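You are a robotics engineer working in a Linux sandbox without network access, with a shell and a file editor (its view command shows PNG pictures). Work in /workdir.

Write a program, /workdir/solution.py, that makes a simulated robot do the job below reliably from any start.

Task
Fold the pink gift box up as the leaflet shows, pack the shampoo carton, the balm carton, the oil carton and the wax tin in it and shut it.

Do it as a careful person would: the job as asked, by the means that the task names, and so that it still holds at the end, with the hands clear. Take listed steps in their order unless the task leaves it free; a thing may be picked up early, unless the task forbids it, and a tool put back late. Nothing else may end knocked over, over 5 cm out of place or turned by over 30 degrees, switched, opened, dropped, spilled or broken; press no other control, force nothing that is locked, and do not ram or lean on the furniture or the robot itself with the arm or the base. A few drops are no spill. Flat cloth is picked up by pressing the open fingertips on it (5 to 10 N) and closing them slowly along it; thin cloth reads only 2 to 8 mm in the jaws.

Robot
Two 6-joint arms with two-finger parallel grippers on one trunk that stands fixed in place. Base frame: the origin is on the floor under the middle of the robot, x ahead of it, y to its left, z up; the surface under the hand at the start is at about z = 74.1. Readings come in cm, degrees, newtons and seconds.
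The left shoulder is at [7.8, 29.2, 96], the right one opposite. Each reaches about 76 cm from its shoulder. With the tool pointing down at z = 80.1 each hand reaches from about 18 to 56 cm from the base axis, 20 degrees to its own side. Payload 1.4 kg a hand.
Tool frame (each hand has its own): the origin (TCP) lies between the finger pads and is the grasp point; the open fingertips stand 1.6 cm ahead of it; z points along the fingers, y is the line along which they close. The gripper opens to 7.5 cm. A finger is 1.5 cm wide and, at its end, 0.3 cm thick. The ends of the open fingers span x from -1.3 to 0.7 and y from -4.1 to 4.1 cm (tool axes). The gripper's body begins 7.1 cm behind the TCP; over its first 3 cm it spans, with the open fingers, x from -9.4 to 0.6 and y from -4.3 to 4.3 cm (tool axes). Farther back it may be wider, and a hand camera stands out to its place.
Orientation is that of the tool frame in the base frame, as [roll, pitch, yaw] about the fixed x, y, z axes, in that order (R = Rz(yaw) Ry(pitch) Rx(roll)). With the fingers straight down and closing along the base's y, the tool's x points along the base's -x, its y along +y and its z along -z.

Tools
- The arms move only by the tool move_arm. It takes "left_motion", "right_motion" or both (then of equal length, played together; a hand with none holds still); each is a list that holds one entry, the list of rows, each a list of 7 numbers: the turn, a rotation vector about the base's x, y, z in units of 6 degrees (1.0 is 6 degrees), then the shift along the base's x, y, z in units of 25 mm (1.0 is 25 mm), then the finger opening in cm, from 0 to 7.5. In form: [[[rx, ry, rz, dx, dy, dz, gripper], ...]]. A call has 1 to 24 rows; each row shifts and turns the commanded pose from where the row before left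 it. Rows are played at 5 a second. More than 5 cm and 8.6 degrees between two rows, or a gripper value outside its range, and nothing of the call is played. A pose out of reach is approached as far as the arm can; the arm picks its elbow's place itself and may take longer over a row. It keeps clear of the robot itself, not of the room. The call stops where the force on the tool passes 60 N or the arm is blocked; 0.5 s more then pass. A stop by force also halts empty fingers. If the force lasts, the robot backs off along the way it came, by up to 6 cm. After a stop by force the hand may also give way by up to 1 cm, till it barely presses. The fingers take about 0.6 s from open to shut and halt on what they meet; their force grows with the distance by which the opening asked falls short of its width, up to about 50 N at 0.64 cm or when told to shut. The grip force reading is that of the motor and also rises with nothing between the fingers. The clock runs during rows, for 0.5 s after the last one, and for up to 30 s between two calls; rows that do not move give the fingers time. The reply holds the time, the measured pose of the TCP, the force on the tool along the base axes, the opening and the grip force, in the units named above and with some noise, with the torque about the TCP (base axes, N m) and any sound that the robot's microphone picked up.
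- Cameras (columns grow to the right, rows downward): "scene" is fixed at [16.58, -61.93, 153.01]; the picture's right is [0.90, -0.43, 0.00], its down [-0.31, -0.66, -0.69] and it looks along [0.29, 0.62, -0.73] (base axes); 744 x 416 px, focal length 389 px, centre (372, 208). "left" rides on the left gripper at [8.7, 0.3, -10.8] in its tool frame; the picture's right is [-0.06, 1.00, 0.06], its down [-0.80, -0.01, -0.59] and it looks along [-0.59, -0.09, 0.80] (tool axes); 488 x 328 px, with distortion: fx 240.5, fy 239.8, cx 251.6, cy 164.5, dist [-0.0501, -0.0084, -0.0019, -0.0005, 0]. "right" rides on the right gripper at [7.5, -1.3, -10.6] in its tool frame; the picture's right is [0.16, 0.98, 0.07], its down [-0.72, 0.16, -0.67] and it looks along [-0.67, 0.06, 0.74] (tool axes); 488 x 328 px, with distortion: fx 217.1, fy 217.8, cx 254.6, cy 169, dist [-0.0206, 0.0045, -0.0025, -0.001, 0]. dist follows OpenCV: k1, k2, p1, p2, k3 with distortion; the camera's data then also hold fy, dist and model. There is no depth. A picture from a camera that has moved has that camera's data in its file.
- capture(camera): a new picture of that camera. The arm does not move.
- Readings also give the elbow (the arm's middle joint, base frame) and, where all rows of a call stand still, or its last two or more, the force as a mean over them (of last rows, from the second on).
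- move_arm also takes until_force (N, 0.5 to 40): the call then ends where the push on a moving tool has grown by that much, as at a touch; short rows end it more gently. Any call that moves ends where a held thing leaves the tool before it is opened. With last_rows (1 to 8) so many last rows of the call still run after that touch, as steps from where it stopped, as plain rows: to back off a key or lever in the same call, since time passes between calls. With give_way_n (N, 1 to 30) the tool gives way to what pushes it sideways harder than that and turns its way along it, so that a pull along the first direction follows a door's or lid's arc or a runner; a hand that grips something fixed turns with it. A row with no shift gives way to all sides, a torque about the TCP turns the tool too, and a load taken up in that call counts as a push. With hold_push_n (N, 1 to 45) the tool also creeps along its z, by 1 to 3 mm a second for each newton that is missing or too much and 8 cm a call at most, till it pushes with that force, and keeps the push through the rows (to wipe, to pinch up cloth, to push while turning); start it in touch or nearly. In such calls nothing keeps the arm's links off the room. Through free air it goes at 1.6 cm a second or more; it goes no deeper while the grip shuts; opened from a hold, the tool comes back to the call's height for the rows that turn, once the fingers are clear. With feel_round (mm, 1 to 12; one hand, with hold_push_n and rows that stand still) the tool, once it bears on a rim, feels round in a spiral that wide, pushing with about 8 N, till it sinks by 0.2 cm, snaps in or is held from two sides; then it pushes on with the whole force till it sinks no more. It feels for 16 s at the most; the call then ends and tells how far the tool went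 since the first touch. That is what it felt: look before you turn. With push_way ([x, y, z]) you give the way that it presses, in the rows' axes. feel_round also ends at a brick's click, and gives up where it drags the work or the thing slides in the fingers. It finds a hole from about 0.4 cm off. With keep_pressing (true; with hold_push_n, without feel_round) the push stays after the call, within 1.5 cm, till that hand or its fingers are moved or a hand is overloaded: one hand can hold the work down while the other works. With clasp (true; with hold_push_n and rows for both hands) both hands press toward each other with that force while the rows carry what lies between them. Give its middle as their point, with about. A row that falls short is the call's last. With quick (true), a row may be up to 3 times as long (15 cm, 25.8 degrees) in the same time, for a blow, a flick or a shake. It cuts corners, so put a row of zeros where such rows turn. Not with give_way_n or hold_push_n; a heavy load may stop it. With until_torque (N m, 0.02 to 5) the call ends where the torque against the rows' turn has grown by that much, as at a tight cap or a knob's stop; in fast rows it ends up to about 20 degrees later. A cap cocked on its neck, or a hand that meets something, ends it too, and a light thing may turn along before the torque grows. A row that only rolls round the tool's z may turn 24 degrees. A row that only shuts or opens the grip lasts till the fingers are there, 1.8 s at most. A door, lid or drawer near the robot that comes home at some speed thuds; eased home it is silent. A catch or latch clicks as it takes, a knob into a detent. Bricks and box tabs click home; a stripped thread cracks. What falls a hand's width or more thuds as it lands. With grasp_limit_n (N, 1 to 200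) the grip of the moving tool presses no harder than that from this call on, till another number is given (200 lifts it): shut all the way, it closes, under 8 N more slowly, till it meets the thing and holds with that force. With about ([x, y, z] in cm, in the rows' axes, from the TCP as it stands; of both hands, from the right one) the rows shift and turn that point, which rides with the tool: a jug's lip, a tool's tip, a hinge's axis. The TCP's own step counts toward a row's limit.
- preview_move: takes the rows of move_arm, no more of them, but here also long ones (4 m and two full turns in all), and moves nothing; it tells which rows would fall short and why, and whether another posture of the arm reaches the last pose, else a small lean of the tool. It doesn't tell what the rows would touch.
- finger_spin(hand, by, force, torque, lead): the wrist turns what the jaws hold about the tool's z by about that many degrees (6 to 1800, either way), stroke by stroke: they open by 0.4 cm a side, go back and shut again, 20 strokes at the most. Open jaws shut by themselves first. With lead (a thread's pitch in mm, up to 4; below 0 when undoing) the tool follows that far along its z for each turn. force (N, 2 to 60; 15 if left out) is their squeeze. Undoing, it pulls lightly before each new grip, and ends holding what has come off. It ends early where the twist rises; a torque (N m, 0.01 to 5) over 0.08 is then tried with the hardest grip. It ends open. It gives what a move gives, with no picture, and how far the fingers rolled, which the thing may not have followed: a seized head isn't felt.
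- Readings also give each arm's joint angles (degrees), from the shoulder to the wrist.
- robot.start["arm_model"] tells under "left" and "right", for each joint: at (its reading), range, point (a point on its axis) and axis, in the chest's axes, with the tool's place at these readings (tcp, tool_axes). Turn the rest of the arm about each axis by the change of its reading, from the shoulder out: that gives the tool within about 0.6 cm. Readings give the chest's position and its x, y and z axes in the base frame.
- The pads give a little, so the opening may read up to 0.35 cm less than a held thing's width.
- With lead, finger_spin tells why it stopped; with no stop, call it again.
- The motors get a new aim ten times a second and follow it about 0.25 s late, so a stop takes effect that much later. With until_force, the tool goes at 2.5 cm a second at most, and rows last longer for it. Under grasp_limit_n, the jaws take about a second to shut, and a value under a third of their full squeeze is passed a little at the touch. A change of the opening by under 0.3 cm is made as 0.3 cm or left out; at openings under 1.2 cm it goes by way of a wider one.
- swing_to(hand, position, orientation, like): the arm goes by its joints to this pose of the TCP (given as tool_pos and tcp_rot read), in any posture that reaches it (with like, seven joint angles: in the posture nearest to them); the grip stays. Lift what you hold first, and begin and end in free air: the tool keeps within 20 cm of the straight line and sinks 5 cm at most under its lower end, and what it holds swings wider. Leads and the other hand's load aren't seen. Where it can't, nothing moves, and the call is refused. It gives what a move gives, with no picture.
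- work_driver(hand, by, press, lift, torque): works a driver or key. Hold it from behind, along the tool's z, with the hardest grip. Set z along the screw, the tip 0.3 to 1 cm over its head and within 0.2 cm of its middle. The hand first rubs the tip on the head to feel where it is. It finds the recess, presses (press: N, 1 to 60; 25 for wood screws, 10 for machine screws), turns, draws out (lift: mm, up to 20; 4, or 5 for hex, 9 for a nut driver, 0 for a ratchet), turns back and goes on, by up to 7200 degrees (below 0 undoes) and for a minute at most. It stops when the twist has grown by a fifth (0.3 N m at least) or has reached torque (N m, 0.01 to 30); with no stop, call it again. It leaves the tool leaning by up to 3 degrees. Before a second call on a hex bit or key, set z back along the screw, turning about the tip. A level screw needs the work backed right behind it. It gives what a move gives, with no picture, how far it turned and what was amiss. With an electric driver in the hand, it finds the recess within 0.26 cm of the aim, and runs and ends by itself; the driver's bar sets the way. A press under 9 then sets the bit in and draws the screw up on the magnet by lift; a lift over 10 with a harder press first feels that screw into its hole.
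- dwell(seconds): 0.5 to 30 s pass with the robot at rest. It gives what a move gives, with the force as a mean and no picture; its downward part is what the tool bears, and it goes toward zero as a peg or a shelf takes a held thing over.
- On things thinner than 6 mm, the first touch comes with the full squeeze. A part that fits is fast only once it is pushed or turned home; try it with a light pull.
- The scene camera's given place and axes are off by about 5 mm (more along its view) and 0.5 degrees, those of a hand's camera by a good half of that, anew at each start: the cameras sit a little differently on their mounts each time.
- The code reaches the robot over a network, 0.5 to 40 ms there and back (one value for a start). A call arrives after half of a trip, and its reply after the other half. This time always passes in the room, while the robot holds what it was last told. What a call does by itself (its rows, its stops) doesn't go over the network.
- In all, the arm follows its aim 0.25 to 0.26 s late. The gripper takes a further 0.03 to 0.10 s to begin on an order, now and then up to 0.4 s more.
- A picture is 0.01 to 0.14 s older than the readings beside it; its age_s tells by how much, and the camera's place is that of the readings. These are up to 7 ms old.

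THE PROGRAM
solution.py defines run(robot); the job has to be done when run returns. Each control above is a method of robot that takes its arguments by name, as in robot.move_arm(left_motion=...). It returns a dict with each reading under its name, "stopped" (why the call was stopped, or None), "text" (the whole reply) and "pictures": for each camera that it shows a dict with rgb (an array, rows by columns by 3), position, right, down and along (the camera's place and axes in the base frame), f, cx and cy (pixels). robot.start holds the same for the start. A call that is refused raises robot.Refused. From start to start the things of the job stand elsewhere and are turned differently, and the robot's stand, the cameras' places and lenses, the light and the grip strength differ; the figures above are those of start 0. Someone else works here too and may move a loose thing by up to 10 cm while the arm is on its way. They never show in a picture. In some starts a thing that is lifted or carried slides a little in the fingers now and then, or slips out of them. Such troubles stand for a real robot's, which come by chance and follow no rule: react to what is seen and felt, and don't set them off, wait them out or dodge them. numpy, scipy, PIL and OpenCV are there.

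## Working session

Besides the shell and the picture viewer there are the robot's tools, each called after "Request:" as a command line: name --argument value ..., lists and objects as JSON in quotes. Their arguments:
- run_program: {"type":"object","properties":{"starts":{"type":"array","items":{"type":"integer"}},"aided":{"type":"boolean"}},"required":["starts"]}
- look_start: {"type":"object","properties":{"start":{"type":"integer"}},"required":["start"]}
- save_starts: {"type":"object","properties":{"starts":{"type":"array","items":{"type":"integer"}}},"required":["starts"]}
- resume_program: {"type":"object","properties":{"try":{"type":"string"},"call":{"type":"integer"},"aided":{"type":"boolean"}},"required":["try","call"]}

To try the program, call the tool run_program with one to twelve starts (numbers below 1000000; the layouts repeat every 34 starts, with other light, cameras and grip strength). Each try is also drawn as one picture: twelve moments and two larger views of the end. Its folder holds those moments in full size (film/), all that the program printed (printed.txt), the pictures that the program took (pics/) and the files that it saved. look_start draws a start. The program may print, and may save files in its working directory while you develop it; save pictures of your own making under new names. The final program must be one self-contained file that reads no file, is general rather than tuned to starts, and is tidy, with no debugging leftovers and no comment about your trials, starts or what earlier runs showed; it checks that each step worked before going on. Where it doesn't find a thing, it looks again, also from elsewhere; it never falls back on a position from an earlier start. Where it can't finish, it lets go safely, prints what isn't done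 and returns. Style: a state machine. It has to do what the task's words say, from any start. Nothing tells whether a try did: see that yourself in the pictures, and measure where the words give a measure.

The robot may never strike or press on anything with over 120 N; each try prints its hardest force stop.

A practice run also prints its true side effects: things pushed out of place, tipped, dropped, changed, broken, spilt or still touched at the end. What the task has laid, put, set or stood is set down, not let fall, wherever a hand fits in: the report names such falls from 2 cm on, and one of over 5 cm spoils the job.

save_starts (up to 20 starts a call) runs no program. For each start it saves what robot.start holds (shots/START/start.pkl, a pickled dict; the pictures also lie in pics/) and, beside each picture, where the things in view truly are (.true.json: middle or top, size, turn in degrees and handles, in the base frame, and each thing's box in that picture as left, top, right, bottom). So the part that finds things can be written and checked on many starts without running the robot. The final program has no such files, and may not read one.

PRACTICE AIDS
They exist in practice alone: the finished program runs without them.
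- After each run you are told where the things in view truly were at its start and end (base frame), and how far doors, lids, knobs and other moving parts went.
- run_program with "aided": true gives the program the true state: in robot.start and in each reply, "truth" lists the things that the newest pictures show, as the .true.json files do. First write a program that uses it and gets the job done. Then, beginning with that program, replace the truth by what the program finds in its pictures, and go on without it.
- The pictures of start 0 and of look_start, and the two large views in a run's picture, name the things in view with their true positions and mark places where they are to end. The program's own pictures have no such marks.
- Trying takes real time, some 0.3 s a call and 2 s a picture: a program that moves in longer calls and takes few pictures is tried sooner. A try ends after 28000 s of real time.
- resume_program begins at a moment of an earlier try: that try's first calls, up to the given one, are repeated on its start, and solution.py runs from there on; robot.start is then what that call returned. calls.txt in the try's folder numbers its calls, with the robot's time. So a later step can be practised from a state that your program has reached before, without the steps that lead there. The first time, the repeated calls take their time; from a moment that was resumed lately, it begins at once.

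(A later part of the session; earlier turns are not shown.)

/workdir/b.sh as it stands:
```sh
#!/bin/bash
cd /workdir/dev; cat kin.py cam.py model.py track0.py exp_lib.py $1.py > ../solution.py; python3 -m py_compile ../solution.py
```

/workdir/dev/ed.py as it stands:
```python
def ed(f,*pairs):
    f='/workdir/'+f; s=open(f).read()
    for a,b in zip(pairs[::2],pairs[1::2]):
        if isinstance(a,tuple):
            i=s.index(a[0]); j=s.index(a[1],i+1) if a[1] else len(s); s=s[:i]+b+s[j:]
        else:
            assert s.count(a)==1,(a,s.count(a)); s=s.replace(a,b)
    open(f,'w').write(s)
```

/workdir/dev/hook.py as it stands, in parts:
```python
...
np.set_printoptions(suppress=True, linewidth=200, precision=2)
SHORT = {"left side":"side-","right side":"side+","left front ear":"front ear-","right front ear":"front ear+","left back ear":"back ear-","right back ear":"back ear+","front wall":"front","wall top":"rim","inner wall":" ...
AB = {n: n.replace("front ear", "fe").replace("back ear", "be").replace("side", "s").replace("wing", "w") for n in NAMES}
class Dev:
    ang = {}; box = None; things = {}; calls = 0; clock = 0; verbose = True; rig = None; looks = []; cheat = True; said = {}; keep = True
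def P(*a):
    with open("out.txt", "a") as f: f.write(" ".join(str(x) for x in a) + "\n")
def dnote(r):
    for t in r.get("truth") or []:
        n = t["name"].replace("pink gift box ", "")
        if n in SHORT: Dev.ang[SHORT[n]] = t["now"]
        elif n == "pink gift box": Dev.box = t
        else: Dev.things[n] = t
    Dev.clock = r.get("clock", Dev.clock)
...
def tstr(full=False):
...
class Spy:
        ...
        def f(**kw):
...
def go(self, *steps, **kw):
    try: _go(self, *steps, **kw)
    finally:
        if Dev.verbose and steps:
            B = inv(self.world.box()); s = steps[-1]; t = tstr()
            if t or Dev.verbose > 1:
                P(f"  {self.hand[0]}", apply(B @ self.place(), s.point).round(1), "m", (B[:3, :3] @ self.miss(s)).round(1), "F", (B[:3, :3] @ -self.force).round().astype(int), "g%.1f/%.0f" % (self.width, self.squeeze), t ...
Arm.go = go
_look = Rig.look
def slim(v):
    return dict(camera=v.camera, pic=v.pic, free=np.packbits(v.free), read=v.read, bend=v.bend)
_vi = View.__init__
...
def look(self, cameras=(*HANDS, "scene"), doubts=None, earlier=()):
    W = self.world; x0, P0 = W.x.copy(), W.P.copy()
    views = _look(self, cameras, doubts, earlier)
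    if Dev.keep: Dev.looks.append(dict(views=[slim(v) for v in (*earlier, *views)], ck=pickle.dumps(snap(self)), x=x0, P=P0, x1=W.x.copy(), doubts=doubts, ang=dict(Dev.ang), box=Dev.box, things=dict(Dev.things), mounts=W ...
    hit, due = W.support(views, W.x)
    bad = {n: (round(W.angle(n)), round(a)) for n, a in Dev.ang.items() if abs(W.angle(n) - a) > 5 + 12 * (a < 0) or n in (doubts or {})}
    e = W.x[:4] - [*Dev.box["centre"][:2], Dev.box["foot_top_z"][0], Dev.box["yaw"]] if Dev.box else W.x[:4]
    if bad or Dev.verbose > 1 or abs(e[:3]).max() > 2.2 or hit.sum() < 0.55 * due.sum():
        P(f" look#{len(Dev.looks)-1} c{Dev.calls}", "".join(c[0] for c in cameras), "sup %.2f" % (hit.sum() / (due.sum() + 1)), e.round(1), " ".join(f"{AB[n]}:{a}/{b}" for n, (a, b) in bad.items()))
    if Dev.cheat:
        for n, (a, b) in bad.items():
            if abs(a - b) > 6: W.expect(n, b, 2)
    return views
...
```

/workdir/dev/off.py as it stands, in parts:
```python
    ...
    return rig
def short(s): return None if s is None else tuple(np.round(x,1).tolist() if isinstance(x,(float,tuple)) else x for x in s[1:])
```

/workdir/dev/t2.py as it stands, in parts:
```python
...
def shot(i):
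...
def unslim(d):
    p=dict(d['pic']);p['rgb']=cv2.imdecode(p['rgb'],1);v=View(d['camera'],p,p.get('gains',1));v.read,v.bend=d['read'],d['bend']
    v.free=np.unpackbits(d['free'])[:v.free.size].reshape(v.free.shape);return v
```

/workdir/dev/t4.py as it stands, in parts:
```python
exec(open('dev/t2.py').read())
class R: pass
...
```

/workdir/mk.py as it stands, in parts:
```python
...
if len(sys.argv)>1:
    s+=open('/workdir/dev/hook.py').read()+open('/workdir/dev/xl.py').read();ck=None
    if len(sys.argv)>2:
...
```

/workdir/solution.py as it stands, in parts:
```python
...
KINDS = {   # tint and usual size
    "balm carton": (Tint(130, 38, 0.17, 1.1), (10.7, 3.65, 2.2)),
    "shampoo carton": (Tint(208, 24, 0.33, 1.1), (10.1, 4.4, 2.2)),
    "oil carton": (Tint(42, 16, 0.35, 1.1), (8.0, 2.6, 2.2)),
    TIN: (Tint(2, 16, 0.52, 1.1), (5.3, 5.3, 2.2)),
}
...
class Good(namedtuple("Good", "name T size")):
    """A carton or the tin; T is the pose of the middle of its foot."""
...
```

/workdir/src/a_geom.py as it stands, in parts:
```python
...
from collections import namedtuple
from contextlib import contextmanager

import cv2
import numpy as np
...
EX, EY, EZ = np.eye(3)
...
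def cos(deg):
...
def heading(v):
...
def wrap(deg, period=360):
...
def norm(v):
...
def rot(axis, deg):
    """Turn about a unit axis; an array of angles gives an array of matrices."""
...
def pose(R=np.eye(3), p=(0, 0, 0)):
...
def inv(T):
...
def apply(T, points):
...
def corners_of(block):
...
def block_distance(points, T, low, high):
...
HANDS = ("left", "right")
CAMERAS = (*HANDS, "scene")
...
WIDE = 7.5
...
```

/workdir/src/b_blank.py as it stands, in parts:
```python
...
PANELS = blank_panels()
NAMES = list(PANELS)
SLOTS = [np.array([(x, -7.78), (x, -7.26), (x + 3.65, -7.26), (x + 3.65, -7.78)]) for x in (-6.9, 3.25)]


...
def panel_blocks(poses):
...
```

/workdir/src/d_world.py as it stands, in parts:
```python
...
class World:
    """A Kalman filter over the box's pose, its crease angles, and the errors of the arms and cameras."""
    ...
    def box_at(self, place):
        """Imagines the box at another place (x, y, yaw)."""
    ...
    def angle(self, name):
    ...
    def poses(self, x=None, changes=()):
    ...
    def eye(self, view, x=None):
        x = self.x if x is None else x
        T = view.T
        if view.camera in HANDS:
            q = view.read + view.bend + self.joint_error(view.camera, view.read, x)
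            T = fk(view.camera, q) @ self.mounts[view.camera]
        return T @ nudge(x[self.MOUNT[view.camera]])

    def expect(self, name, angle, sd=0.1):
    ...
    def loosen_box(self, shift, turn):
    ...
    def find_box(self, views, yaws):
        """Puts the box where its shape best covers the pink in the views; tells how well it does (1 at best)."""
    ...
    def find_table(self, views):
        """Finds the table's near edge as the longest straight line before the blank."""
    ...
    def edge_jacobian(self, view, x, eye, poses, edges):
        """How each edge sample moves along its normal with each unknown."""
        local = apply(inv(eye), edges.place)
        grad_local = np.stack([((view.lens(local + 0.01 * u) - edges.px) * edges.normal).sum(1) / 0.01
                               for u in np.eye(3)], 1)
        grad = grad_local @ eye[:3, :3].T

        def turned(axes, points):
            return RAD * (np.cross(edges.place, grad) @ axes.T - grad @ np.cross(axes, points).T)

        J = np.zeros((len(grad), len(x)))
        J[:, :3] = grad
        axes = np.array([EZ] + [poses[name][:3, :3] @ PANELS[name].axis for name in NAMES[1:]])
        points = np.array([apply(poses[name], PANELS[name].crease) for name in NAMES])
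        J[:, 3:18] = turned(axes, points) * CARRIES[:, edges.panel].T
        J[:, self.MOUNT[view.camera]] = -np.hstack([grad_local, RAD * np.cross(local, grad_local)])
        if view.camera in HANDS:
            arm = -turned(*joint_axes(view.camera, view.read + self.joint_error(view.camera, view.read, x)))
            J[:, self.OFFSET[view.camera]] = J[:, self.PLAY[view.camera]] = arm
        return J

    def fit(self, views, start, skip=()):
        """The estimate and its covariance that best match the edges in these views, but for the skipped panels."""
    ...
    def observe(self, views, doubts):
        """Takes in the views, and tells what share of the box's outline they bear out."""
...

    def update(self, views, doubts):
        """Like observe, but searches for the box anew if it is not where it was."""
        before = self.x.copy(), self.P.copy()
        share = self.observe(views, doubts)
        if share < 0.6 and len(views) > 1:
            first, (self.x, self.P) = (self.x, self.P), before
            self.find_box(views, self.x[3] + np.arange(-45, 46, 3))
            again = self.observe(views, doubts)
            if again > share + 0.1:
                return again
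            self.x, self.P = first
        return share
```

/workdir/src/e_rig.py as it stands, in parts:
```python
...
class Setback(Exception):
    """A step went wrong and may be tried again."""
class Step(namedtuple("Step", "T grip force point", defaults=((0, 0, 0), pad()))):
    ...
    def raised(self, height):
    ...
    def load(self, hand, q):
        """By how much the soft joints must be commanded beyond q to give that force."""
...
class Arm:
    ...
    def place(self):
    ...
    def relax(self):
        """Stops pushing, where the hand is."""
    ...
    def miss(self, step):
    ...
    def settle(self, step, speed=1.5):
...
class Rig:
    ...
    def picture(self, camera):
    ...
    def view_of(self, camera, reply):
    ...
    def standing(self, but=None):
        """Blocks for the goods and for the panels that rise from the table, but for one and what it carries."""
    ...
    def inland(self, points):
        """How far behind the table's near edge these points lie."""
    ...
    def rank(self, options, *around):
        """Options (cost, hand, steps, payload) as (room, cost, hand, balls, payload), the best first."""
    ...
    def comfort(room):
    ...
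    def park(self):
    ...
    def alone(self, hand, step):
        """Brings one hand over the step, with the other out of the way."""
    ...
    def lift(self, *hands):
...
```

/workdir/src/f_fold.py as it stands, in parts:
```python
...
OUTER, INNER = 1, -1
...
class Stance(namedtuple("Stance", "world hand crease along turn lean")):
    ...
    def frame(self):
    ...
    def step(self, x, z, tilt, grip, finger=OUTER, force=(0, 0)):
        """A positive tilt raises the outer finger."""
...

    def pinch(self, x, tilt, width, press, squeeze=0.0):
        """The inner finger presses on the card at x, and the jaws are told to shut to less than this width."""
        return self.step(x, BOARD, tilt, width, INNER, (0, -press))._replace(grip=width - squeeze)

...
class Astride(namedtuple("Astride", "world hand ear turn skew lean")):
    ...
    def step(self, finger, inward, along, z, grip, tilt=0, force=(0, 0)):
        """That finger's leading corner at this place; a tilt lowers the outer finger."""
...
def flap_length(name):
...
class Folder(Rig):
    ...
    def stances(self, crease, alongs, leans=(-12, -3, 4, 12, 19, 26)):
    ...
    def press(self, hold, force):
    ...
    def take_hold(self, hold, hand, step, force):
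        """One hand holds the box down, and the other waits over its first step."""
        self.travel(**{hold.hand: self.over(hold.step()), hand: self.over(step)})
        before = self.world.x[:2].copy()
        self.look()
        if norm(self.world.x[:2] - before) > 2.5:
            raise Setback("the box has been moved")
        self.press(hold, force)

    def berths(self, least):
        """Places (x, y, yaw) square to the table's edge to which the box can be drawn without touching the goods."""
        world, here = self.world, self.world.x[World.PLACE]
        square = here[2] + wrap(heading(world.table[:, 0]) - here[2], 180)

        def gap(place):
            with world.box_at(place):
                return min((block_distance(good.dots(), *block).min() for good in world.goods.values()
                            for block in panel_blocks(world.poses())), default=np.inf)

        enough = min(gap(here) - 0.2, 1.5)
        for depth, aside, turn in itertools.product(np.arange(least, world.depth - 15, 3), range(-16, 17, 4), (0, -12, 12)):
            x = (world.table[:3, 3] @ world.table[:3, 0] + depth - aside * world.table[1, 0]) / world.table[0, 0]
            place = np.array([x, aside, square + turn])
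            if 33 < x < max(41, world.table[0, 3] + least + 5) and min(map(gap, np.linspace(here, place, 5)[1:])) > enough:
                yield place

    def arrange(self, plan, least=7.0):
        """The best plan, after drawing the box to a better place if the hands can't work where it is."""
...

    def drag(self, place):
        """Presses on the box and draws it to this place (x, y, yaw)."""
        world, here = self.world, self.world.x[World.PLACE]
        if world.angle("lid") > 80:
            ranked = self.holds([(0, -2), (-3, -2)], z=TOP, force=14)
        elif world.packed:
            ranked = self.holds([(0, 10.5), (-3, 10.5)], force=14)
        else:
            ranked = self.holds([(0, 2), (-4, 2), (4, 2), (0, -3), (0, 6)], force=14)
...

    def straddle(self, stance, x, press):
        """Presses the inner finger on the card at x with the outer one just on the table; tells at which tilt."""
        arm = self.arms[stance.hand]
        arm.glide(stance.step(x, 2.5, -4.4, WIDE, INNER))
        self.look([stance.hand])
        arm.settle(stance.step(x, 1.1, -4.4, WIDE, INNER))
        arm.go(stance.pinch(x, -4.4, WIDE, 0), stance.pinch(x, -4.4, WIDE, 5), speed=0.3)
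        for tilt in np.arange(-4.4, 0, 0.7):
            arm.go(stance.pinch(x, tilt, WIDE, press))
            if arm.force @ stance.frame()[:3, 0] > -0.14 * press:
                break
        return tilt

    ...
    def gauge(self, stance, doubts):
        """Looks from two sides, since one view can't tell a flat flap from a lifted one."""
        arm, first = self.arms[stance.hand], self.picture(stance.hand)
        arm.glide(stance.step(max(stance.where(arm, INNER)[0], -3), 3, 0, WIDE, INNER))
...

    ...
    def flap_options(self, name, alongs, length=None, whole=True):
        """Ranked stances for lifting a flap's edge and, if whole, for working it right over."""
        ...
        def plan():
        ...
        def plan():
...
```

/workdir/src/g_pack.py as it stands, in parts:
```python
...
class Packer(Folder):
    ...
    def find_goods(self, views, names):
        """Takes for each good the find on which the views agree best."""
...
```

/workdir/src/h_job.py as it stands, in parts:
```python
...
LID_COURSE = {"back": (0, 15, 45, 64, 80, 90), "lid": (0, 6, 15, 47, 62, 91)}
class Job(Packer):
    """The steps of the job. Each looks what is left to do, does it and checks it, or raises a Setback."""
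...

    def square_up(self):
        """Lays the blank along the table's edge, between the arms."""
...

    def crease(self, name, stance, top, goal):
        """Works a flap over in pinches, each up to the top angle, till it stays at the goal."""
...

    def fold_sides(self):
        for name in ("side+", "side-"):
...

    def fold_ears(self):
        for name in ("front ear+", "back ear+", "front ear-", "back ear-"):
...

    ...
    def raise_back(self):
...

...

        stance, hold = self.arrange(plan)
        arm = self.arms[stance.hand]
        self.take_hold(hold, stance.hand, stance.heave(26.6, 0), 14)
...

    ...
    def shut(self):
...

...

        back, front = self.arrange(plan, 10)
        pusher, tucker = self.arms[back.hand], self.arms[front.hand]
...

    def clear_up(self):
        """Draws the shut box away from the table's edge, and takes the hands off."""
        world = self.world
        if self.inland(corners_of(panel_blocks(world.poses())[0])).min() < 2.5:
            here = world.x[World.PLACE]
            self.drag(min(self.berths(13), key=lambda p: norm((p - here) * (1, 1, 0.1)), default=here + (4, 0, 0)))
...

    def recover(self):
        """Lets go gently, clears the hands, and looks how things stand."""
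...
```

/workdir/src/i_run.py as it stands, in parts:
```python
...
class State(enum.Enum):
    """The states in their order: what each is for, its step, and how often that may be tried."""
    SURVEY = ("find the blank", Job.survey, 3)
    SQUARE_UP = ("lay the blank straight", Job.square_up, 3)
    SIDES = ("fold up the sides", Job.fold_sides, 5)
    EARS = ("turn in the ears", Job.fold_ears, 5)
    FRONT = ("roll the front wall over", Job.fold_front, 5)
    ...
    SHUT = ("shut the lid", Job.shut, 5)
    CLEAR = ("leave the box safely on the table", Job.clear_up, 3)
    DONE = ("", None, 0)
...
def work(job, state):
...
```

```bash
cd /workdir && python3 - <<'E'
exec(open('dev/ed.py').read())
ed('src/d_world.py',
'''        T = view.T
        if view.camera in HANDS:''','''        T = view.T
        if view.camera == "pinned":
            return self.box(x) @ T
        if view.camera in HANDS:''',
'''        J[:, :3] = grad
''','',
'''        J[:, self.MOUNT[view.camera]] = -np''','''        if view.camera == "pinned":
            J[:, 3] = 0
            return J
        J[:, :3] = grad
        J[:, self.MOUNT[view.camera]] = -np''',
'''    def update(self, views''','''    def pin(self, view, doubts):
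        """Takes in a view but for the doubtful creases, and ties it to the box, so that it can tell of them later."""
        self.x, self.P = self.fit([view], self.x, doubts)
        view.T, view.camera = inv(self.box()) @ self.eye(view), "pinned"
        return view

    def update(self, views''')
ed('src/f_fold.py',"self.arms[stance.hand], self.picture(stance.hand)","self.arms[stance.hand], self.world.pin(self.picture(stance.hand), doubts)",
"        enough = min(gap(here) - 0.2, 1.5)\n","        if not self.handles():\n            return\n        enough = min(gap(here) - 0.2, 1.5)\n",
("    def drag(self","    def straddle"),
'''    def handles(self):
        """The walls that stand, and by which the box can be drawn."""
        return [name for name in (*SIDES, "front") if abs(self.world.angle(name) - 90) < 16]

    def drag(self, place):
        """Takes the box by a wall and draws it to this place (x, y, yaw)."""
        world, here, options = self.world, self.world.x[World.PLACE], []
        for cost, s in itertools.chain(*[self.stances(name, (0, -4, 4)) for name in self.handles()]):
            with world.box_at(place):
                room = self.room(s.hand, [s.astride(7, 3.5), s.astride(2.8, 3.5)], self.standing())[0]
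            if room > -1:
                options.append((cost - self.comfort(room), s.hand, [s.astride(7, 3.5), s.astride(2.8, 3.5)], s))
        stance = self.best(self.rank(options, self.standing()))[1]
        if stance is None:
            if norm(place - here) < 6:
                raise Setback("no hand can draw the box")
            return self.drag((here + place) / 2)
        arm = self.arms[stance.hand]
        self.alone(stance.hand, stance.astride(7, 3.5))
        self.look_again([stance.hand, "scene"])
        arm.settle(stance.astride(5.8, 3.5))
        arm.go(stance.astride(2.8, 3.5), stance.astride(2.8, 0), speed=0.6, rest=2, grasp_limit_n=35)
        grasp, path = inv(arm.place()) @ world.box(), []
        for between in np.linspace(world.x[World.PLACE], place, 5):
            with world.box_at(between):
                path.append(stance.astride(3.0, 0))
        arm.go(*path, speed=0.7, rest=1)
        box = arm.place() @ grasp
        world.x[World.PLACE] = *box[:2, 3], here[2] + wrap(heading(box[:, 0]) - here[2])
        world.loosen_box(1, 5)
        arm.relax()
        arm.go(arm.here()._replace(grip=3.5), grasp_limit_n=200)
        self.lift(stance.hand)
        self.look()

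''',
'''        before = self.world.x[:2].copy()
        self.look()
        if norm(self.world.x[:2] - before) > 2.5:
            raise Setback("the box has been moved")
        self.press(hold, force)
''','''        self.look_again()
        self.press(hold, force)

    def look_again(self, cameras=CAMERAS):
        """A look that also makes sure that the box still is where the step was planned for."""
        before = self.world.x[:2].copy()
        self.look(cameras)
        if norm(self.world.x[:2] - before) > 2.5:
            raise Setback("the box has been moved")
''',
'''    def pinch(self, x''','''    def astride(self, z, grip):
        """The fingertips at this height on either side of the standing wall."""
        return self.step(-0.35 if self.crease == "front" else 4 * cos(self.world.angle(self.crease)), z, 0, grip, 0)

    def pinch(self, x''')
ed('src/b_blank.py','NAMES = list(PANELS)\n','NAMES = list(PANELS)\nSIDES = ("side+", "side-")\n')
ed('src/h_job.py',
("    def fold_sides","    def fold_ears"),
'''    def fold_side(self):
        """Folds up the side that the hands can best get at."""
        names = [name for name in SIDES if self.world.angle(name) < 80]
        if names:
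            stance, = self.arrange(lambda: max((self.best(self.flap_options(name, (0, -3, 3, -6, 6))) for name in names),
                                               key=lambda plan: plan[0]))
            name = stance.crease
            self.alone(stance.hand, stance.step(flap_length(name) - 7, 0, 0, WIDE, INNER))
            self.look_again()
            self.crease(name, stance, 165, 80)
            self.lift(stance.hand)
            self.look(doubts={end + name[-1]: (-45, 5) for end in ("front ear", "back ear")})

''',
("    def clear_up","    def recover"),
'''    def clear_up(self):
        self.park()
        self.look(doubts=LID_COURSE)

''')
ed('src/i_run.py','''    SQUARE_UP = ("lay the blank straight", Job.square_up, 3)
    SIDES = ("fold up the sides", Job.fold_sides, 5)
''','''    ONE_SIDE = ("fold up one side", Job.fold_side, 4)
    SQUARE_UP = ("lay the blank straight", Job.square_up, 3)
    OTHER_SIDE = ("fold up the other side", Job.fold_side, 4)
''','"leave the box safely on the table"','"take the hands clear"')
ed('dev/hook.py',
("def P(*a)","def dnote"),'''def P(*a, files=("out.txt", "full.txt")):
    for n in files:
        with open(n, "a") as f: f.write(" ".join(str(x) for x in a) + "\\n")
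def V(*a): P(*a, files=("full.txt",))
''',
("        if Dev.verbose and steps:","Arm.go = go"),'''        if steps:
            B = inv(self.world.box()); s = steps[-1]; t = tstr()
            (P if Dev.verbose > (not t) else V)(f"  {self.hand[0]}", apply(B @ self.place(), s.point).round(1), "m", (B[:3, :3] @ self.miss(s)).round(1), "F", (B[:3, :3] @ -self.force).round().astype(int), "g%.1f/%.0f" % (self.width, self.squeeze), t)
''',
("    if bad or Dev.verbose","    if Dev.cheat"),'''    loud = bad or Dev.verbose > 1 or abs(e[:3]).max() > 2.5 or hit.sum() < 0.5 * due.sum()
    (P if loud else V)(f" look#{len(Dev.looks)-1} c{Dev.calls}", "".join(c[0] for c in cameras), "%.2f" % (hit.sum() / (due.sum() + 1)), e.round(1), " ".join(f"{AB[n]}:{a}/{b}" for n, (a, b) in bad.items()))
''',
("def short(s)","def run"),'''def short(s): return None if s is None else " ".join(str(np.round(x, 1).tolist() if isinstance(x, (float, tuple)) else x) for x in s[1:])
''',
"def slim(v):\n    return dict(camera=v.camera,","def slim(v):\n    return dict(camera=v.camera, T=v.T,")
ed('dev/t2.py',"v.read,v.bend=d['read'],d['bend']","v.read,v.bend,v.T=d['read'],d['bend'],d.get('T',v.T)")
open('f.sh','w').write('''#!/bin/bash
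sed 's/  */ /g; s/\\[ /[/g; s/ \\]/]/g' $(ls -d /workdir/runs/${1}* | awk '{print length, $0}' | sort -n | head -1 | cut -d' ' -f2)/full.txt | sed -n "/look#$2 /,/look#$3 /p" | cut -c1-140
''')
E
chmod +x f.sh; cat > /tmp/a.py <<'E'
exec(open('/workdir/dev/off.py').read())
class R: pass
for i in range(34):
    s,T=shot(i);R.start=s;r=Job(R);W=r.world;V=[r.view_of(c,s) for c in CAMERAS]
    q=W.find_box(V,np.arange(-180,180,6));W.observe(V,{});W.find_table(V);r.find_goods(V,KINDS)
    b=[r.best(r.flap_options(n,(0,-3,3,-6,6))) for n in SIDES];k=max(b,key=lambda p:p[0])
    here=W.x[W.PLACE];W.expect(k[1].crease,84) if k[1] else 0
    best=np.array([37,-3*cos(W.x[3]),180*round(W.x[3]/180)]);pl=min([here,*r.berths(12)],key=lambda p:norm((p-best)*(1,.7,.3)))
    print(i,here.round(),round(W.table[0,3]),np.round([x[0] for x in b],1),short(k[1]),pl.round())
    pickle.dump((W.x,W.P,W.table,W.depth,{n:tuple(g) for n,g in W.goods.items()}),open(f'v/w{i}.pkl','wb'))
E
python3 /tmp/a.py | sed 's/  */ /g'
```

```text
0 [37. 9. -1.] 24 [-1.1 -8.6] ('left', 'side+', -3, -90, 4) [37. -4. 3.]
1 [50. -9. -7.] 32 [-inf -0.5] ('right', 'side-', 0, -90, 26) [44. 0. 4.]
2 [43. 0. 31.] 22 [-0.3 -0.2] ('left', 'side-', 0, 90, 12) [37. -4. 3.]
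3 [ 49. -14. -13.] 33 [-1.7 -0.3] ('right', 'side-', 0, -90, 19) [45. -4. 6.]
4 [ 43. -16. 40.] 25 [-0.1 -0. ] ('right', 'side-', 0, 90, 4) [37. -4. 6.]
5 [ 40. -8. -11.] 24 [-1.1 -0.6] ('right', 'side-', 0, -90, -3) [36. -4. -6.]
6 [51. 5. 0.] 27 [-inf -4.] ('left', 'side-', -6, 90, 26) [42. 16. -1.]
7 [ 43. -13. -7.] 22 [-2. -0.2] ('right', 'side-', 0, -90, 4) [37. -4. 5.]
8 [ 53. -15. 36.] 37 [-inf -inf] None [ 53. -15. 36.]
9 [ 49. -18. 15.] 30 [-inf -3.4] ('right', 'side-', -6, -90, 26) [42. -4. 5.]
10 [ 49. -4. -25.] 30 [-0.7 -0.3] ('right', 'side-', 0, -90, 19) [42. -4. 2.]
11 [44. 3. 13.] 23 [-0.9 -0.3] ('left', 'side-', 0, 90, 12) [36. -4. 6.]
12 [ 43. -12. -9.] 32 [-1.2 -0.2] ('right', 'side-', 0, -90, 4) [44. -4. -6.]
13 [43. -1. 48.] 23 [-0.2 -0.2] ('left', 'side-', 0, 90, 12) [38. -4. 6.]
14 [40. -4. -9.] 24 [-0.4 -0.9] ('right', 'side+', -3, 90, 4) [36. -4. 0.]
15 [43. 0. 1.] 23 [-2.2 -0.7] ('left', 'side-', -6, 90, 4) [38. -4. 1.]
16 [52. -6. 18.] 35 [-inf -1.3] ('left', 'side-', -6, 90, 26) [47. 0. 4.]
17 [39. 1. 7.] 22 [-0.8 -1.9] ('left', 'side+', 6, -90, 4) [37. -4. -2.]
18 [ 45. -15. -1.] 23 [-1.8 -0.1] ('right', 'side-', 0, -90, 4) [37. -4. -1.]
19 [ 43. 0. -38.] 27 [-0.2 -0.2] ('right', 'side-', 0, -90, 12) [39. -4. 6.]
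20 [44. 4. 37.] 23 [-0.2 -0. ] ('left', 'side-', 0, 90, 4) [38. -4. 6.]
21 [48. -8. 7.] 30 [-inf -0.9] ('right', 'side-', 0, -90, 26) [42. -4. -1.]
22 [ 44. 9. 172.] 32 [-0.5 -1.6] ('left', 'side+', 0, 90, 4) [ 44. 4. 186.]
23 [ 49. -11. -15.] 34 [-0.9 -0.3] ('right', 'side-', 0, -90, 19) [46. 0. 4.]
24 [43. -4. 24.] 30 [-0.5 -0.4] ('left', 'side-', 0, 90, 19) [42. -4. -1.]
25 [40. -5. 8.] 21 [-0.8 -2.8] ('right', 'side+', 0, 90, 19) [38. -4. -1.]
26 [43. 1. 26.] 25 [-0.4 -0.2] ('left', 'side-', 0, 90, 12) [37. -4. -1.]
27 [ 51. -15. 12.] 34 [-inf -inf] None [ 51. -15. 12.]
28 [ 43. -11. -15.] 25 [-0.2 -0.1] ('right', 'side-', 0, -90, 4) [37. -4. -2.]
29 [ 41. -14. 41.] 24 [-0. -0.2] ('right', 'side+', 0, 90, 4) [36. -4. 1.]
30 [48. -3. 21.] 27 [-0.9 -0.5] ('left', 'side-', 0, 90, 26) [39. -4. -0.]
31 [47. -1. -1.] 35 [-inf -0.7] ('right', 'side-', 0, -90, 26) [47. -1. -1.]
32 [39. -4. 13.] 22 [-0.9 -2.2] ('left', 'side+', 6, -90, 12) [37. -4. 5.]
33 [45. -7. -1.] 29 [-1.7 -0.4] ('right', 'side-', 0, -90, 12) [41. -4. 0.]
```

```bash
cd /workdir && cat > dev/plans.py <<'E'
exec(open('/workdir/dev/off.py').read())
class R: pass
class Got(Exception): pass
def fresh(i):
    s,T=shot(i);R.start=s;r=Job(R);W=r.world
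    W.x,W.P,W.table,W.depth,g=pickle.load(open(f'/workdir/v/w{i}.pkl','rb'));W.goods={n:Good(*v) for n,v in g.items()}
    for n in KINDS:
        if n not in W.goods and n in T: W.goods[n]=Good(n,pose(rot(EZ,T[n]['yaw']),(*T[n]['centre'][:2],W.x[2])),np.array(KINDS[n][1]))
    return r
def capture(r,f):
    def arrange(plan,least=7.0): raise Got(plan,least)
    r.arrange=arrange
    try: f()
    except Got as e: return e.args
    finally: del r.arrange
def stages(r):
    W=r.world
    def S(**k):
        for n,a in k.items(): W.expect(n.replace('P','+').replace('M','-').replace('_',' '),a)
    S(sideP=84); yield 'side-',capture(r,r.fold_side)
    S(sideP=0,sideM=84); yield 'side+',capture(r,r.fold_side)
    S(sideP=84)
    for n in ("front ear+", "back ear+", "front ear-", "back ear-"):
        yield n,capture(r,r.fold_ears); W.expect(n,93)
    yield 'rim',capture(r,r.fold_front)
    S(front=3,rim=6,inner=10); yield 'front',capture(r,r.front_stance)
    S(front=90,rim=80,inner=99,sideP=90,sideM=90); yield 'tabs',capture(r,r.press_tabs)
    yield 'flap0',capture(r,r.raise_back)
    S(flap=12); yield 'back',capture(r,r.raise_back)
    S(back=45,lid=10)
    for n in ('wing+','wing-','flap'):
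        yield n,capture(r,r.fold_tucks); W.expect(n,92 if n!='flap' else 50); S(back=25,lid=5)
    yield 'shut',capture(r,r.shut)
E
cat > /tmp/a.py <<'E'
exec(open('/workdir/dev/plans.py').read())
r=fresh(14);W=r.world;W.goods={};W.x[18:42]=0
for k,(name,(plan,least)) in enumerate(stages(r)):
    if k%2!=int(sys.argv[1]): continue
    out=[name]
    for yaw in (-45,-25,0,25,45):
        row='%4d '%yaw
        for x in (36,40,44,48):
            W.table=pose(p=(min(x-12,35) if x<40 else 33,0,0));W.depth=38
            for y in (-20,-10,0,10,20):
                with W.box_at((x,y,yaw)): s=plan()[0]
                row+='.' if s<-9.4 else str(int(round(-s)))
            row+='  '
        out.append(row)
    print('\n'.join(out),flush=True)
E
export OMP_NUM_THREADS=1 OPENBLAS_NUM_THREADS=1; (python3 /tmp/a.py 0 > /tmp/o0 & python3 /tmp/a.py 1 > /tmp/o1; wait); pr -m -t -w 80 /tmp/o0 /tmp/o1 | expand
```

```text
side-                                   side+
 -45 00011  00110  00000  00010          -45 00000  00000  00000  00011
 -25 11132  11211  00010  00011          -25 00000  00000  00010  0114.
   0 .....  .....  00100  01110            0 00000  00100  00400  .....
  25 23111  11211  01000  11000           25 00000  00000  01000  .4110
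  45 11000  01100  00000  01000           45 00000  00000  00000  11000
front ear+                              back ear+
 -45 22222  22222  22222  22222          -45 .....  .....  .....  .....
 -25 22222  22222  22222  32222          -25 ....8  .....  .....  .....
   0 22222  5222.  .....  .....            0 22222  .2226  .....  .....
  25 8....  .....  .....  .....           25 22222  22222  22222  22223
  45 .....  .....  .....  .....           45 22222  22222  22222  22222
front ear-                              back ear-
 -45 .....  .....  55544  22222          -45 22333  33666  43443  .2332
 -25 .....  55544  22222  22222          -25 22233  22233  22233  22233
   0 55555  22222  22222  22222            0 55555  22222  22222  22222
  25 33222  33222  33222  33222           25 .....  44555  22222  22222
  45 33322  55533  34434  2332.           45 .....  .....  44555  22222
rim                                     front
 -45 78666  .....  33123  11111          -45 .....  43333  2221.  5222.
 -25 34422  34323  11111  11111          -25 22222  11112  2111.  2211.
   0 11111  11111  11111  11111            0 11111  11112  11112  1111.
  25 11111  11111  11111  11111           25 21111  21122  22122  2222.
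  45 11111  11111  11111  1114.           45 43223  5555.  .22..  .....
tabs                                    flap0
 -45 22222  33333  22222  22222          -45 22222  .1111  ..1..  .....
 -25 22222  22222  22222  22222          -25 00000  00000  00000  10001
   0 22222  22222  22222  22222            0 00000  00000  00000  00000
  25 22222  22222  22222  22222           25 35333  .....  11111  00000
  45 22222  22222  22222  22..2           45 .....  .....  .....  .....
back                                    wing+
 -45 .....  .....  .....  .....          -45 .....  .....  .....  .....
 -25 6667.  667..  777..  78...          -25 ..116  ...14  .....  .....
   0 66667  66667  66667  66667            0 11111  11111  21112  ..8..
  25 .....  .....  8777.  7666.           25 11124  33333  11112  11112
  45 .....  .....  .....  .....           45 .....  .....  .....  22233
wing-                                   flap
 -45 ..422  ...33  ....5  .....          -45 44455  .1123  .....  .....
 -25 .3111  ..222  ...32  ....8          -25 11111  11111  11112  11122
   0 9....  77777  11112  11115            0 11111  11111  11112  11115
  25 .....  .....  .....  66679           25 .9556  .....  53334  31112
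  45 .....  .....  .....  .....           45 .....  .....  .....  .....
shut                                    
 -45 .....  .....  .....  .....         
 -25 6666.  5555.  555..  555..         
   0 77778  66557  65557  66568         
  25 .....  .6666  .5555  .5555         
  45 .....  .....  .....  .....         
```

```bash
cd /workdir && python3 - <<'E'
exec(open('dev/ed.py').read())
ed('src/f_fold.py',
("    def berths(self","    def handles"),
'''    def open_way(self, place):
        """Whether the box can go straight to this place (x, y, yaw) without touching the goods or what lies behind it."""
        world, gaps = self.world, []
        dots = np.reshape([good.dots() - 2 * EZ for good in world.goods.values()], (-1, 3))
        for between in np.linspace(world.x[World.PLACE], place, 5):
            with world.box_at(between):
                blocks = panel_blocks(world.poses())
            gaps.append((min(block_distance(dots, *block).min(initial=9) for block in blocks),
                         world.depth - max(self.inland(corners_of(block)).max() for block in blocks)))
        return np.all(np.min(gaps, 0) > np.minimum(np.subtract(gaps[0], 0.2), 1.0))

    def berths(self, least):
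        """Places between the arms, so far behind the table's edge at least, to which the box could be drawn."""
        world = self.world
        square = world.x[3] + wrap(heading(world.table[:, 0]) - world.x[3], 180)
        for depth, aside, turn in itertools.product(np.arange(least, 22, 3), range(-16, 17, 8), (0, -14, 14, -28, 28)):
            x = (world.table[:3, 3] @ world.table[:3, 0] + depth - aside * world.table[1, 0]) / world.table[0, 0]
            if 33 < x < max(41, world.table[0, 3] + 17):
                yield np.array([x, aside, square + turn])

    def moves(self, least):
        """Places to which the box can be brought, each with the way of doing so."""
        if self.handles():
            yield from ((place, partial(self.drag, place)) for place in self.berths(least))
            return
        for (name, end), length, slant in itertools.product((("front", 9.8), ("back", 23.8)), (6, 12), (0, -0.45, 0.45)):
            pushes = [(cost, s.hand, [s.shove(end + 2).raised(7), s.shove(end + 2), s.shove(end - length, slant * length)], s)
                      for cost, s in self.stances(name, (6 * slant,), (-12, 4, 20, 35))]
            stance = self.best(self.rank(pushes, self.standing(), True))[1]
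            if stance:
                before, after = apply(stance.frame(), [(end, stance.along, 0), (end - length, stance.along + slant * length, 0)])
                middle = after + rot(EZ, 2.2 * slant * length) @ (self.world.x[:3] - before)
                place = np.array([*middle[:2], self.world.x[3] + 2.2 * slant * length])
                if min(self.inland([before, after])) > 2 and self.inland(middle) > 8:
                    yield place, partial(self.shove, stance, end, length, slant, place)

    def arrange(self, plan, least=7.0, fair=-3.0):
        """The best plan, after bringing the box to a better place if the plan is less than fair where it is."""
        for _ in range(3):
            here, found = self.world.x[World.PLACE], plan()
            score = found[0] - 5 * max(least - 1.5 - self.inland(self.world.x[:3]), 0)
            best = (score + 1, None)
            for place, move in sorted(self.moves(least), key=lambda m: norm((m[0] - here) * (1, 1, 0.3))) if score < fair else ():
                if best[0] < fair + 0.5 or not best[1]:
                    if self.open_way(place):
                        with self.world.box_at(place):
                            best = max(best, (plan()[0], move), key=lambda pair: pair[0])
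            if not best[1]:
                break
            best[1]()
        else:
            found = plan()
        if found[1] is None:
            raise Setback("the hands have no room for the next step")
        return found[1:]

    def shove(self, stance, end, length, slant, place):
        """Pushes the flat blank on by one of its ends, with the fingertips grazing the table."""
        arm = self.arms[stance.hand]
        self.alone(stance.hand, stance.shove(end + 2))
        self.look_again([stance.hand, "scene"])
        arm.settle(stance.shove(end + 2).raised(1))
        arm.go(stance.shove(end + 2), stance.shove(end - length - 1, slant * length), speed=0.6, rest=1)
        self.world.x[World.PLACE] = place
        self.world.loosen_box(2, 6)
        arm.relax()
        self.lift(stance.hand)
        self.look()

''',
'''    def astride(self, z''','''    def shove(self, x, aside=0.0):
        """The shut fingertips grazing the table, so far aside along the crease."""
        return self._replace(along=self.along + aside).step(x, 0, -8, 0.2, INNER, (0, -1.5))

    def astride(self, z''')
ed('src/a_geom.py','from contextlib import contextmanager\n','from contextlib import contextmanager\nfrom functools import partial\n')
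ed('src/h_job.py',("    def square_up","    def crease"),"",
"        stance, hold = self.arrange(plan)\n","        stance, hold = self.arrange(plan, 7, -7.5)\n","self.arrange(plan, 10)","self.arrange(plan, 13.5, -7.5)")
ed('src/i_run.py','''    SQUARE_UP = ("lay the blank straight", Job.square_up, 3)\n''','')
ed('dev/plans.py',"def arrange(plan,least=7.0): raise Got(plan,least)","def arrange(*a): raise Got(*a)",
("    S(sideP=84); yield","    for n in (\"front"),'''    for k in (1,2):
        st=yield 'side%d'%k,capture(r,r.fold_side)
        W.expect(st[0].crease if st else [n for n in SIDES if W.angle(n)<50][0],84)
''')
E
cat > dev/seq.py <<'E'
exec(open('/workdir/dev/plans.py').read())
for i in map(int,sys.argv[1:]):
    r=fresh(i);W=r.world;out=[str(i)];t=time.time()
    def tele(k):
        def f(*a): W.x[W.PLACE]=a[-1];out.append('%s(%.0f,%.0f,%.0f)'%(k,*a[-1]))
        return f
    r.drag,r.shove=tele('D'),tele('S');g=stages(r);res=None
    try:
        while True:
            name,args=g.send(res)
            try:
                n=len(out);res=r.arrange(*args);s=args[0]()[0]
                if len(out)>n or s<(args[2] if len(args)>2 else -3): out.append(name.replace(' ear','E')+('' if s>(args[2] if len(args)>2 else -3) else ':%.0f'%s))
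            except Setback: out.append(name+':FAIL');res=None
    except StopIteration: pass
    print(*out,'%.0fs'%(time.time()-t),flush=True)
E
export OMP_NUM_THREADS=1 OPENBLAS_NUM_THREADS=1; (python3 dev/seq.py $(seq 0 16) > /tmp/o0 & python3 dev/seq.py $(seq 17 33) > /tmp/o1; wait); cat /tmp/o0 /tmp/o1
```

```text
Traceback (most recent call last):
  File "/workdir/dev/seq.py", line 12, in <module>
    n=len(out);res=r.arrange(*args);s=args[0]()[0]
                   ~~~~~~~~~^^^^^^^
TypeError: __main__.Folder.arrange() argument after * must be an iterable, not NoneType
Traceback (most recent call last):
  File "/workdir/dev/seq.py", line 12, in <module>
    n=len(out);res=r.arrange(*args);s=args[0]()[0]
                   ~~~~~~~~~^^^^^^^
TypeError: __main__.Folder.arrange() argument after * must be an iterable, not NoneType
```

```bash
cd /workdir && sed -i 's/^    return r$/    W.x[4:18]=0\n    return r/' dev/plans.py && export OMP_NUM_THREADS=1 OPENBLAS_NUM_THREADS=1; (python3 dev/seq.py $(seq 0 16) > /tmp/o0 & python3 dev/seq.py $(seq 17 33) > /tmp/o1; wait); cat /tmp/o0 /tmp/o1
```

```text
0 D(40,0,3) side2 D(37,0,3) frontE+ D(37,0,-11) wing- 15s
1 D(46,-8,-10) side2 D(43,-8,4) backE+ D(46,-8,4) shut 12s
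2 D(35,0,3) frontE+ D(35,0,17) frontE- D(35,-8,-11) backE- D(38,-8,-11) wing- 23s
3 D(45,-16,-20) frontE+ D(48,-16,22) backE+ D(48,-16,8) wing- 15s
4 D(36,-16,8) frontE+ D(39,-16,8) backE- D(39,-16,-6) wing- 17s
5 D(36,-8,-6) backE+ D(39,-8,-6) frontE- 13s
6 side1:-4 side2:FAIL front ear+:FAIL back ear+:FAIL D(43,8,-1) wing+ 10s
7 D(40,-16,-7) frontE+ D(40,-16,7) backE+ D(40,-16,-7) wing- 13s
8 S(49,-11,30) side1 D(47,-8,27) side2 D(44,-16,-15) frontE+ D(44,-16,13) backE+ D(47,-16,-1) wing- D(50,-16,-1) shut 25s
9 S(47,-13,9) side1 D(45,-16,6) side2 D(42,-16,-8) frontE+ D(42,-16,6) backE+ 14s
10 D(41,-8,2) backE+ D(44,-8,2) shut 14s
11 D(38,8,6) frontE+ D(38,8,-8) wing- 12s
12 D(38,-8,-6) backE+ D(41,-8,-6) wing- D(45,-8,-6) shut 13s
13 D(38,-8,8) frontE+ D(38,-8,-6) wing- 14s
14 D(37,0,0) backE+ D(40,0,0) wing- 13s
15 D(39,0,1) frontE+ D(39,0,-14) wing- 12s
16 D(45,-8,18) side2 D(45,-8,-24) frontE+ back ear+:FAIL D(45,-8,4) wing+ D(49,-8,4) shut 19s
17 D(38,0,-2) frontE+ D(38,0,-16) wing- 14s
18 D(38,-16,-15) frontE+ D(38,-8,13) backE+ D(38,-8,-1) backE- 16s
19 D(36,-16,-34) D(37,-8,-6) backE+ D(40,-8,-6) frontE- 28s
20 D(39,0,6) frontE+ D(39,0,-8) wing- 16s
21 D(46,-8,-1) side2 D(43,-8,-1) frontE+ D(40,-8,-1) backE+ D(43,-8,-1) shut 12s
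22 D(38,8,186) frontE- D(41,8,186) wing+ D(45,8,186) shut 13s
23 D(41,-8,4) backE+ D(44,-8,4) wing- D(48,-8,4) shut 15s
24 D(37,0,27) D(36,-8,-29) frontE+ D(37,0,27) backE+ D(43,0,27) backE- D(37,0,13) back D(40,0,-1) wing- D(37,0,-1) flap D(43,0,-1) shut 25s
25 D(39,-8,-1) frontE+ 11s
26 D(41,0,-1) frontE+ 13s
27 side1:FAIL D(47,-16,2) side2 D(44,-16,-12) frontE+ D(44,-16,16) backE+ D(44,-16,2) wing- D(48,-16,2) shut 18s
28 D(35,-16,-30) D(35,-16,-2) backE+ D(38,-16,-2) frontE- 16s
29 D(37,-16,29) frontE+:-9 D(40,-16,29) backE-:-5 D(34,-16,15) back:-9 D(40,-16,1) wing- 24s
30 D(40,-8,-0) frontE+ 14s
31 D(42,0,0) side2 D(45,0,0) wing- D(49,0,0) shut 10s
32 D(38,0,5) frontE+ D(38,0,-9) wing- 15s
33 D(42,-8,0) frontE+ D(39,-8,0) backE+ D(43,-8,0) shut 11s
```

```bash
cd /workdir && cat > dev/x1.py <<'E'
def main(robot):
    Dev.cheat = False; Dev.verbose = 0; Dev.maxfails = 1
    work(Job(robot), State.SURVEY)
E
./mk.py x1
```

```text
(no output)
```

Request:
run_program --starts '[14,9]' --aided true

```text
start 14: the program ran to its end; ended at 294 s after 248 calls; force stops 1, the hardest at 72 N; side effects: none; picture: runs/054_start14/film.png
truly, at the start (base frame, cm): pink gift box middle [39.6, -3.4, 74.2], turned -9.0 degrees; shampoo carton middle [37.3, -35.5, 75.2], turned -90.0 degrees; pink gift box inside top [39.6, -3.3, 74.4], turned -9.0 degrees; balm carton middle [54.0, 34.3, 75.1], turned 18.0 degrees; oil carton middle [52.1, -31.5, 75.1], turned -6.0 degrees; wax tin middle [44.3, 46.0, 75.2], turned -179.0 degrees; pink gift box left lid wing middle [32.6, 18.8, 74.2], turned to 0.0 degrees (shut 90.0, open 0.0); pink gift box lid middle [42.9, 16.8, 74.2], turned to 0.0 degrees (shut 90.0, open 0.0); pink gift box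 left back ear middle [29.9, 8.8, 74.2], turned to 0.0 degrees (shut 90.0, open 0.0); pink gift box lid flap middle [44.4, 26.3, 74.2], turned to 0.0 degrees (shut 90.0, open 0.0); pink gift box back wall middle [41.3, 7.0, 74.2], turned to -0.0 degrees (shut 90.0, open 0.0); pink gift box left front ear middle [26.5, -12.2, 74.2], turned to -0.0 degrees (shut 90.0, open 0.0); pink gift box wall top middle [37.5, -16.5, 74.2], turned to -0.0 degrees (shut 90.0, open 0.0); pink gift box right lid wing middle [53.3, 15.5, 74.2], turned to 0.0 degrees (shut 90.0, open 0.0); pink gift box front wall middle [37.9, -13.8, 74.2], turned to -0.0 degrees (shut 90.0, open 0.0); pink gift box inner wall middle [37.0, -19.1, 74.2], turned to 0.0 degrees (shut 90.0, open 0.0)
truly, at the end (base frame, cm): pink gift box middle [46.7, -3.0, 74.2], turned -7.0 degrees; shampoo carton middle [37.3, -35.5, 75.2], turned -90.0 degrees; pink gift box inside top [46.7, -2.9, 74.4], turned -7.0 degrees; balm carton middle [54.0, 34.3, 75.1], turned 18.0 degrees; oil carton middle [52.1, -31.5, 75.1], turned -6.0 degrees; wax tin middle [44.3, 46.0, 75.2], turned -179.0 degrees; pink gift box left side middle [37.1, -1.9, 76.5], turned to 76.0 degrees (shut 90.0, open 0.0); pink gift box left back ear middle [38.3, 8.5, 76.5], turned to -0.1 degrees (shut 90.0, open 0.0); pink gift box back wall middle [48.0, 7.4, 74.2], turned to -0.0 degrees (shut 90.0, open 0.0); pink gift box front wall middle [45.4, -13.5, 74.2], turned to 0.0 degrees (shut 90.0, open 0.0); pink gift box left lid wing middle [38.8, 18.9, 74.2], turned to 0.1 degrees (shut 90.0, open 0.0); pink gift box wall top middle [45.1, -16.2, 74.2], turned to -0.0 degrees (shut 90.0, open 0.0); pink gift box inner wall middle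 [44.8, -18.8, 74.2], turned to 0.0 degrees (shut 90.0, open 0.0); pink gift box right side middle [56.2, -4.2, 76.6], turned to 79.3 degrees (shut 90.0, open 0.0); pink gift box lid middle [49.2, 17.3, 74.2], turned to 0.0 degrees (shut 90.0, open 0.0); pink gift box right back ear middle [57.8, 6.1, 76.5], turned to -6.3 degrees (shut 90.0, open 0.0)
truly, parts that move: pink gift box left lid wing turns from 90 (shut) to 0 (open) degrees: 0 at the start, 0 to 0.1 on the way, 0.1 at the end; pink gift box lid turns from 90 (shut) to 0 (open) degrees: 0 at the start, -0.5 to 0 on the way, 0 at the end; pink gift box left back ear turns from 90 (shut) to 0 (open) degrees: 0 at the start, -7 to 0.1 on the way, -0.1 at the end; pink gift box lid flap turns from 90 (shut) to 0 (open) degrees: 0 at the start, 0 to 0 on the way, 0 at the end; pink gift box back wall turns from 90 (shut) to 0 (open) degrees: -0 at the start, -0 to 0.4 on the way, -0 at the end; pink gift box left front ear turns from 90 (shut) to 0 (open) degrees: -0 at the start, -6.8 to 0.1 on the way, -0.1 at the end; pink gift box wall top turns from 90 (shut) to 0 (open) degrees: -0 at the start, -0 to -0 on the way, -0 at the end; pink gift box right lid wing turns from 90 (shut) to 0 (open) degrees: 0 at the start, 0 to 0 on the way, 0 at the end

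start 9: the program ran to its end; ended at 188 s after 163 calls; force stops 1, the hardest at 68 N; side effects: care box left side is still touched; picture: runs/054_start9/film.png
truly, at the start (base frame, cm): pink gift box middle [49.7, -18.2, 73.7], turned 14.0 degrees; shampoo carton middle [53.4, -48.6, 74.6], turned -161.0 degrees; pink gift box inside top [49.7, -18.0, 73.9], turned 14.0 degrees; balm carton middle [37.5, -41.7, 74.7], turned 120.0 degrees; oil carton middle [52.2, 34.4, 74.7], turned -68.0 degrees; wax tin middle [42.3, 24.9, 74.6], turned -5.0 degrees; pink gift box left lid wing middle [34.5, -0.6, 73.7], turned to 0.0 degrees (shut 90.0, open 0.0); pink gift box left side middle [38.6, -21.0, 73.7], turned to 0.0 degrees (shut 90.0, open 0.0); pink gift box lid flap middle [42.4, 11.0, 73.7], turned to 0.0 degrees (shut 90.0, open 0.0); pink gift box left back ear middle [36.0, -10.9, 73.7], turned to 0.0 degrees (shut 90.0, open 0.0); pink gift box left front ear middle [41.2, -31.4, 73.7], turned to -0.0 degrees (shut 90.0, open 0.0); pink gift box lid middle [44.7, 1.7, 73.7], turned to 0.0 degrees (shut 90.0, open 0.0); pink gift box front wall middle [52.3, -28.4, 73.7], turned to -0.0 degrees (shut 90.0, open 0.0); pink gift box back wall middle [47.2, -8.0, 73.7], turned to -0.0 degrees (shut 90.0, open 0.0); pink gift box wall top middle [52.9, -31.0, 73.7], turned to -0.0 degrees (shut 90.0, open 0.0); pink gift box inner wall middle [53.6, -33.6, 73.7], turned to 0.0 degrees (shut 90.0, open 0.0)
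truly, at the end (base frame, cm): pink gift box middle [56.2, -11.6, 75.3], turned 14.0 degrees; shampoo carton middle [53.4, -48.6, 74.6], turned -161.0 degrees; pink gift box inside top [56.2, -11.4, 75.4], turned 14.0 degrees; balm carton middle [37.5, -41.7, 74.7], turned 120.0 degrees; oil carton middle [52.2, 34.4, 74.7], turned -68.0 degrees; wax tin middle [42.3, 24.9, 74.6], turned -5.0 degrees; pink gift box left side middle [47.4, -13.7, 78.7], turned to 83.3 degrees (shut 90.0, open 0.0); pink gift box left back ear middle [44.9, -3.6, 78.6], turned to -0.9 degrees (shut 90.0, open 0.0); pink gift box back wall middle [53.7, -1.4, 75.2], turned to -0.4 degrees (shut 90.0, open 0.0); pink gift box left front ear middle [49.8, -24.2, 78.6], turned to -0.9 degrees (shut 90.0, open 0.0); pink gift box front wall middle [58.7, -21.8, 75.3], turned to -0.0 degrees (shut 90.0, open 0.0); pink gift box wall top middle [59.3, -24.5, 75.3], turned to 0.0 degrees (shut 90.0, open 0.0); pink gift box left lid wing middle [41.2, 6.2, 76.4], turned to 0.1 degrees (shut 90.0, open 0.0); pink gift box lid middle [51.4, 8.3, 75.2], turned to -0.0 degrees (shut 90.0, open 0.0); pink gift box right side middle [67.3, -8.9, 74.0], turned to 0.1 degrees (shut 90.0, open 0.0); pink gift box inner wall middle [59.9, -27.0, 75.3], turned to 0.0 degrees (shut 90.0, open 0.0)
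truly, parts that move: pink gift box left lid wing turns from 90 (shut) to 0 (open) degrees: 0 at the start, 0 to 0.1 on the way, 0.1 at the end; pink gift box left side turns from 90 (shut) to 0 (open) degrees: 0 at the start, 0 to 129.3 on the way, 83.3 at the end; pink gift box lid flap turns from 90 (shut) to 0 (open) degrees: 0 at the start, 0 to 0 on the way, 0 at the end; pink gift box left back ear turns from 90 (shut) to 0 (open) degrees: 0 at the start, -0.9 to 0 on the way, -0.9 at the end; pink gift box left front ear turns from 90 (shut) to 0 (open) degrees: -0 at the start, -0.9 to -0 on the way, -0.9 at the end; pink gift box lid turns from 90 (shut) to 0 (open) degrees: 0 at the start, -0.1 to 0 on the way, -0 at the end; pink gift box front wall turns from 90 (shut) to 0 (open) degrees: -0 at the start, -0 to 0.1 on the way, -0 at the end; pink gift box back wall turns from 90 (shut) to 0 (open) degrees: -0 at the start, -0.4 to 0.1 on the way, -0.4 at the end
```

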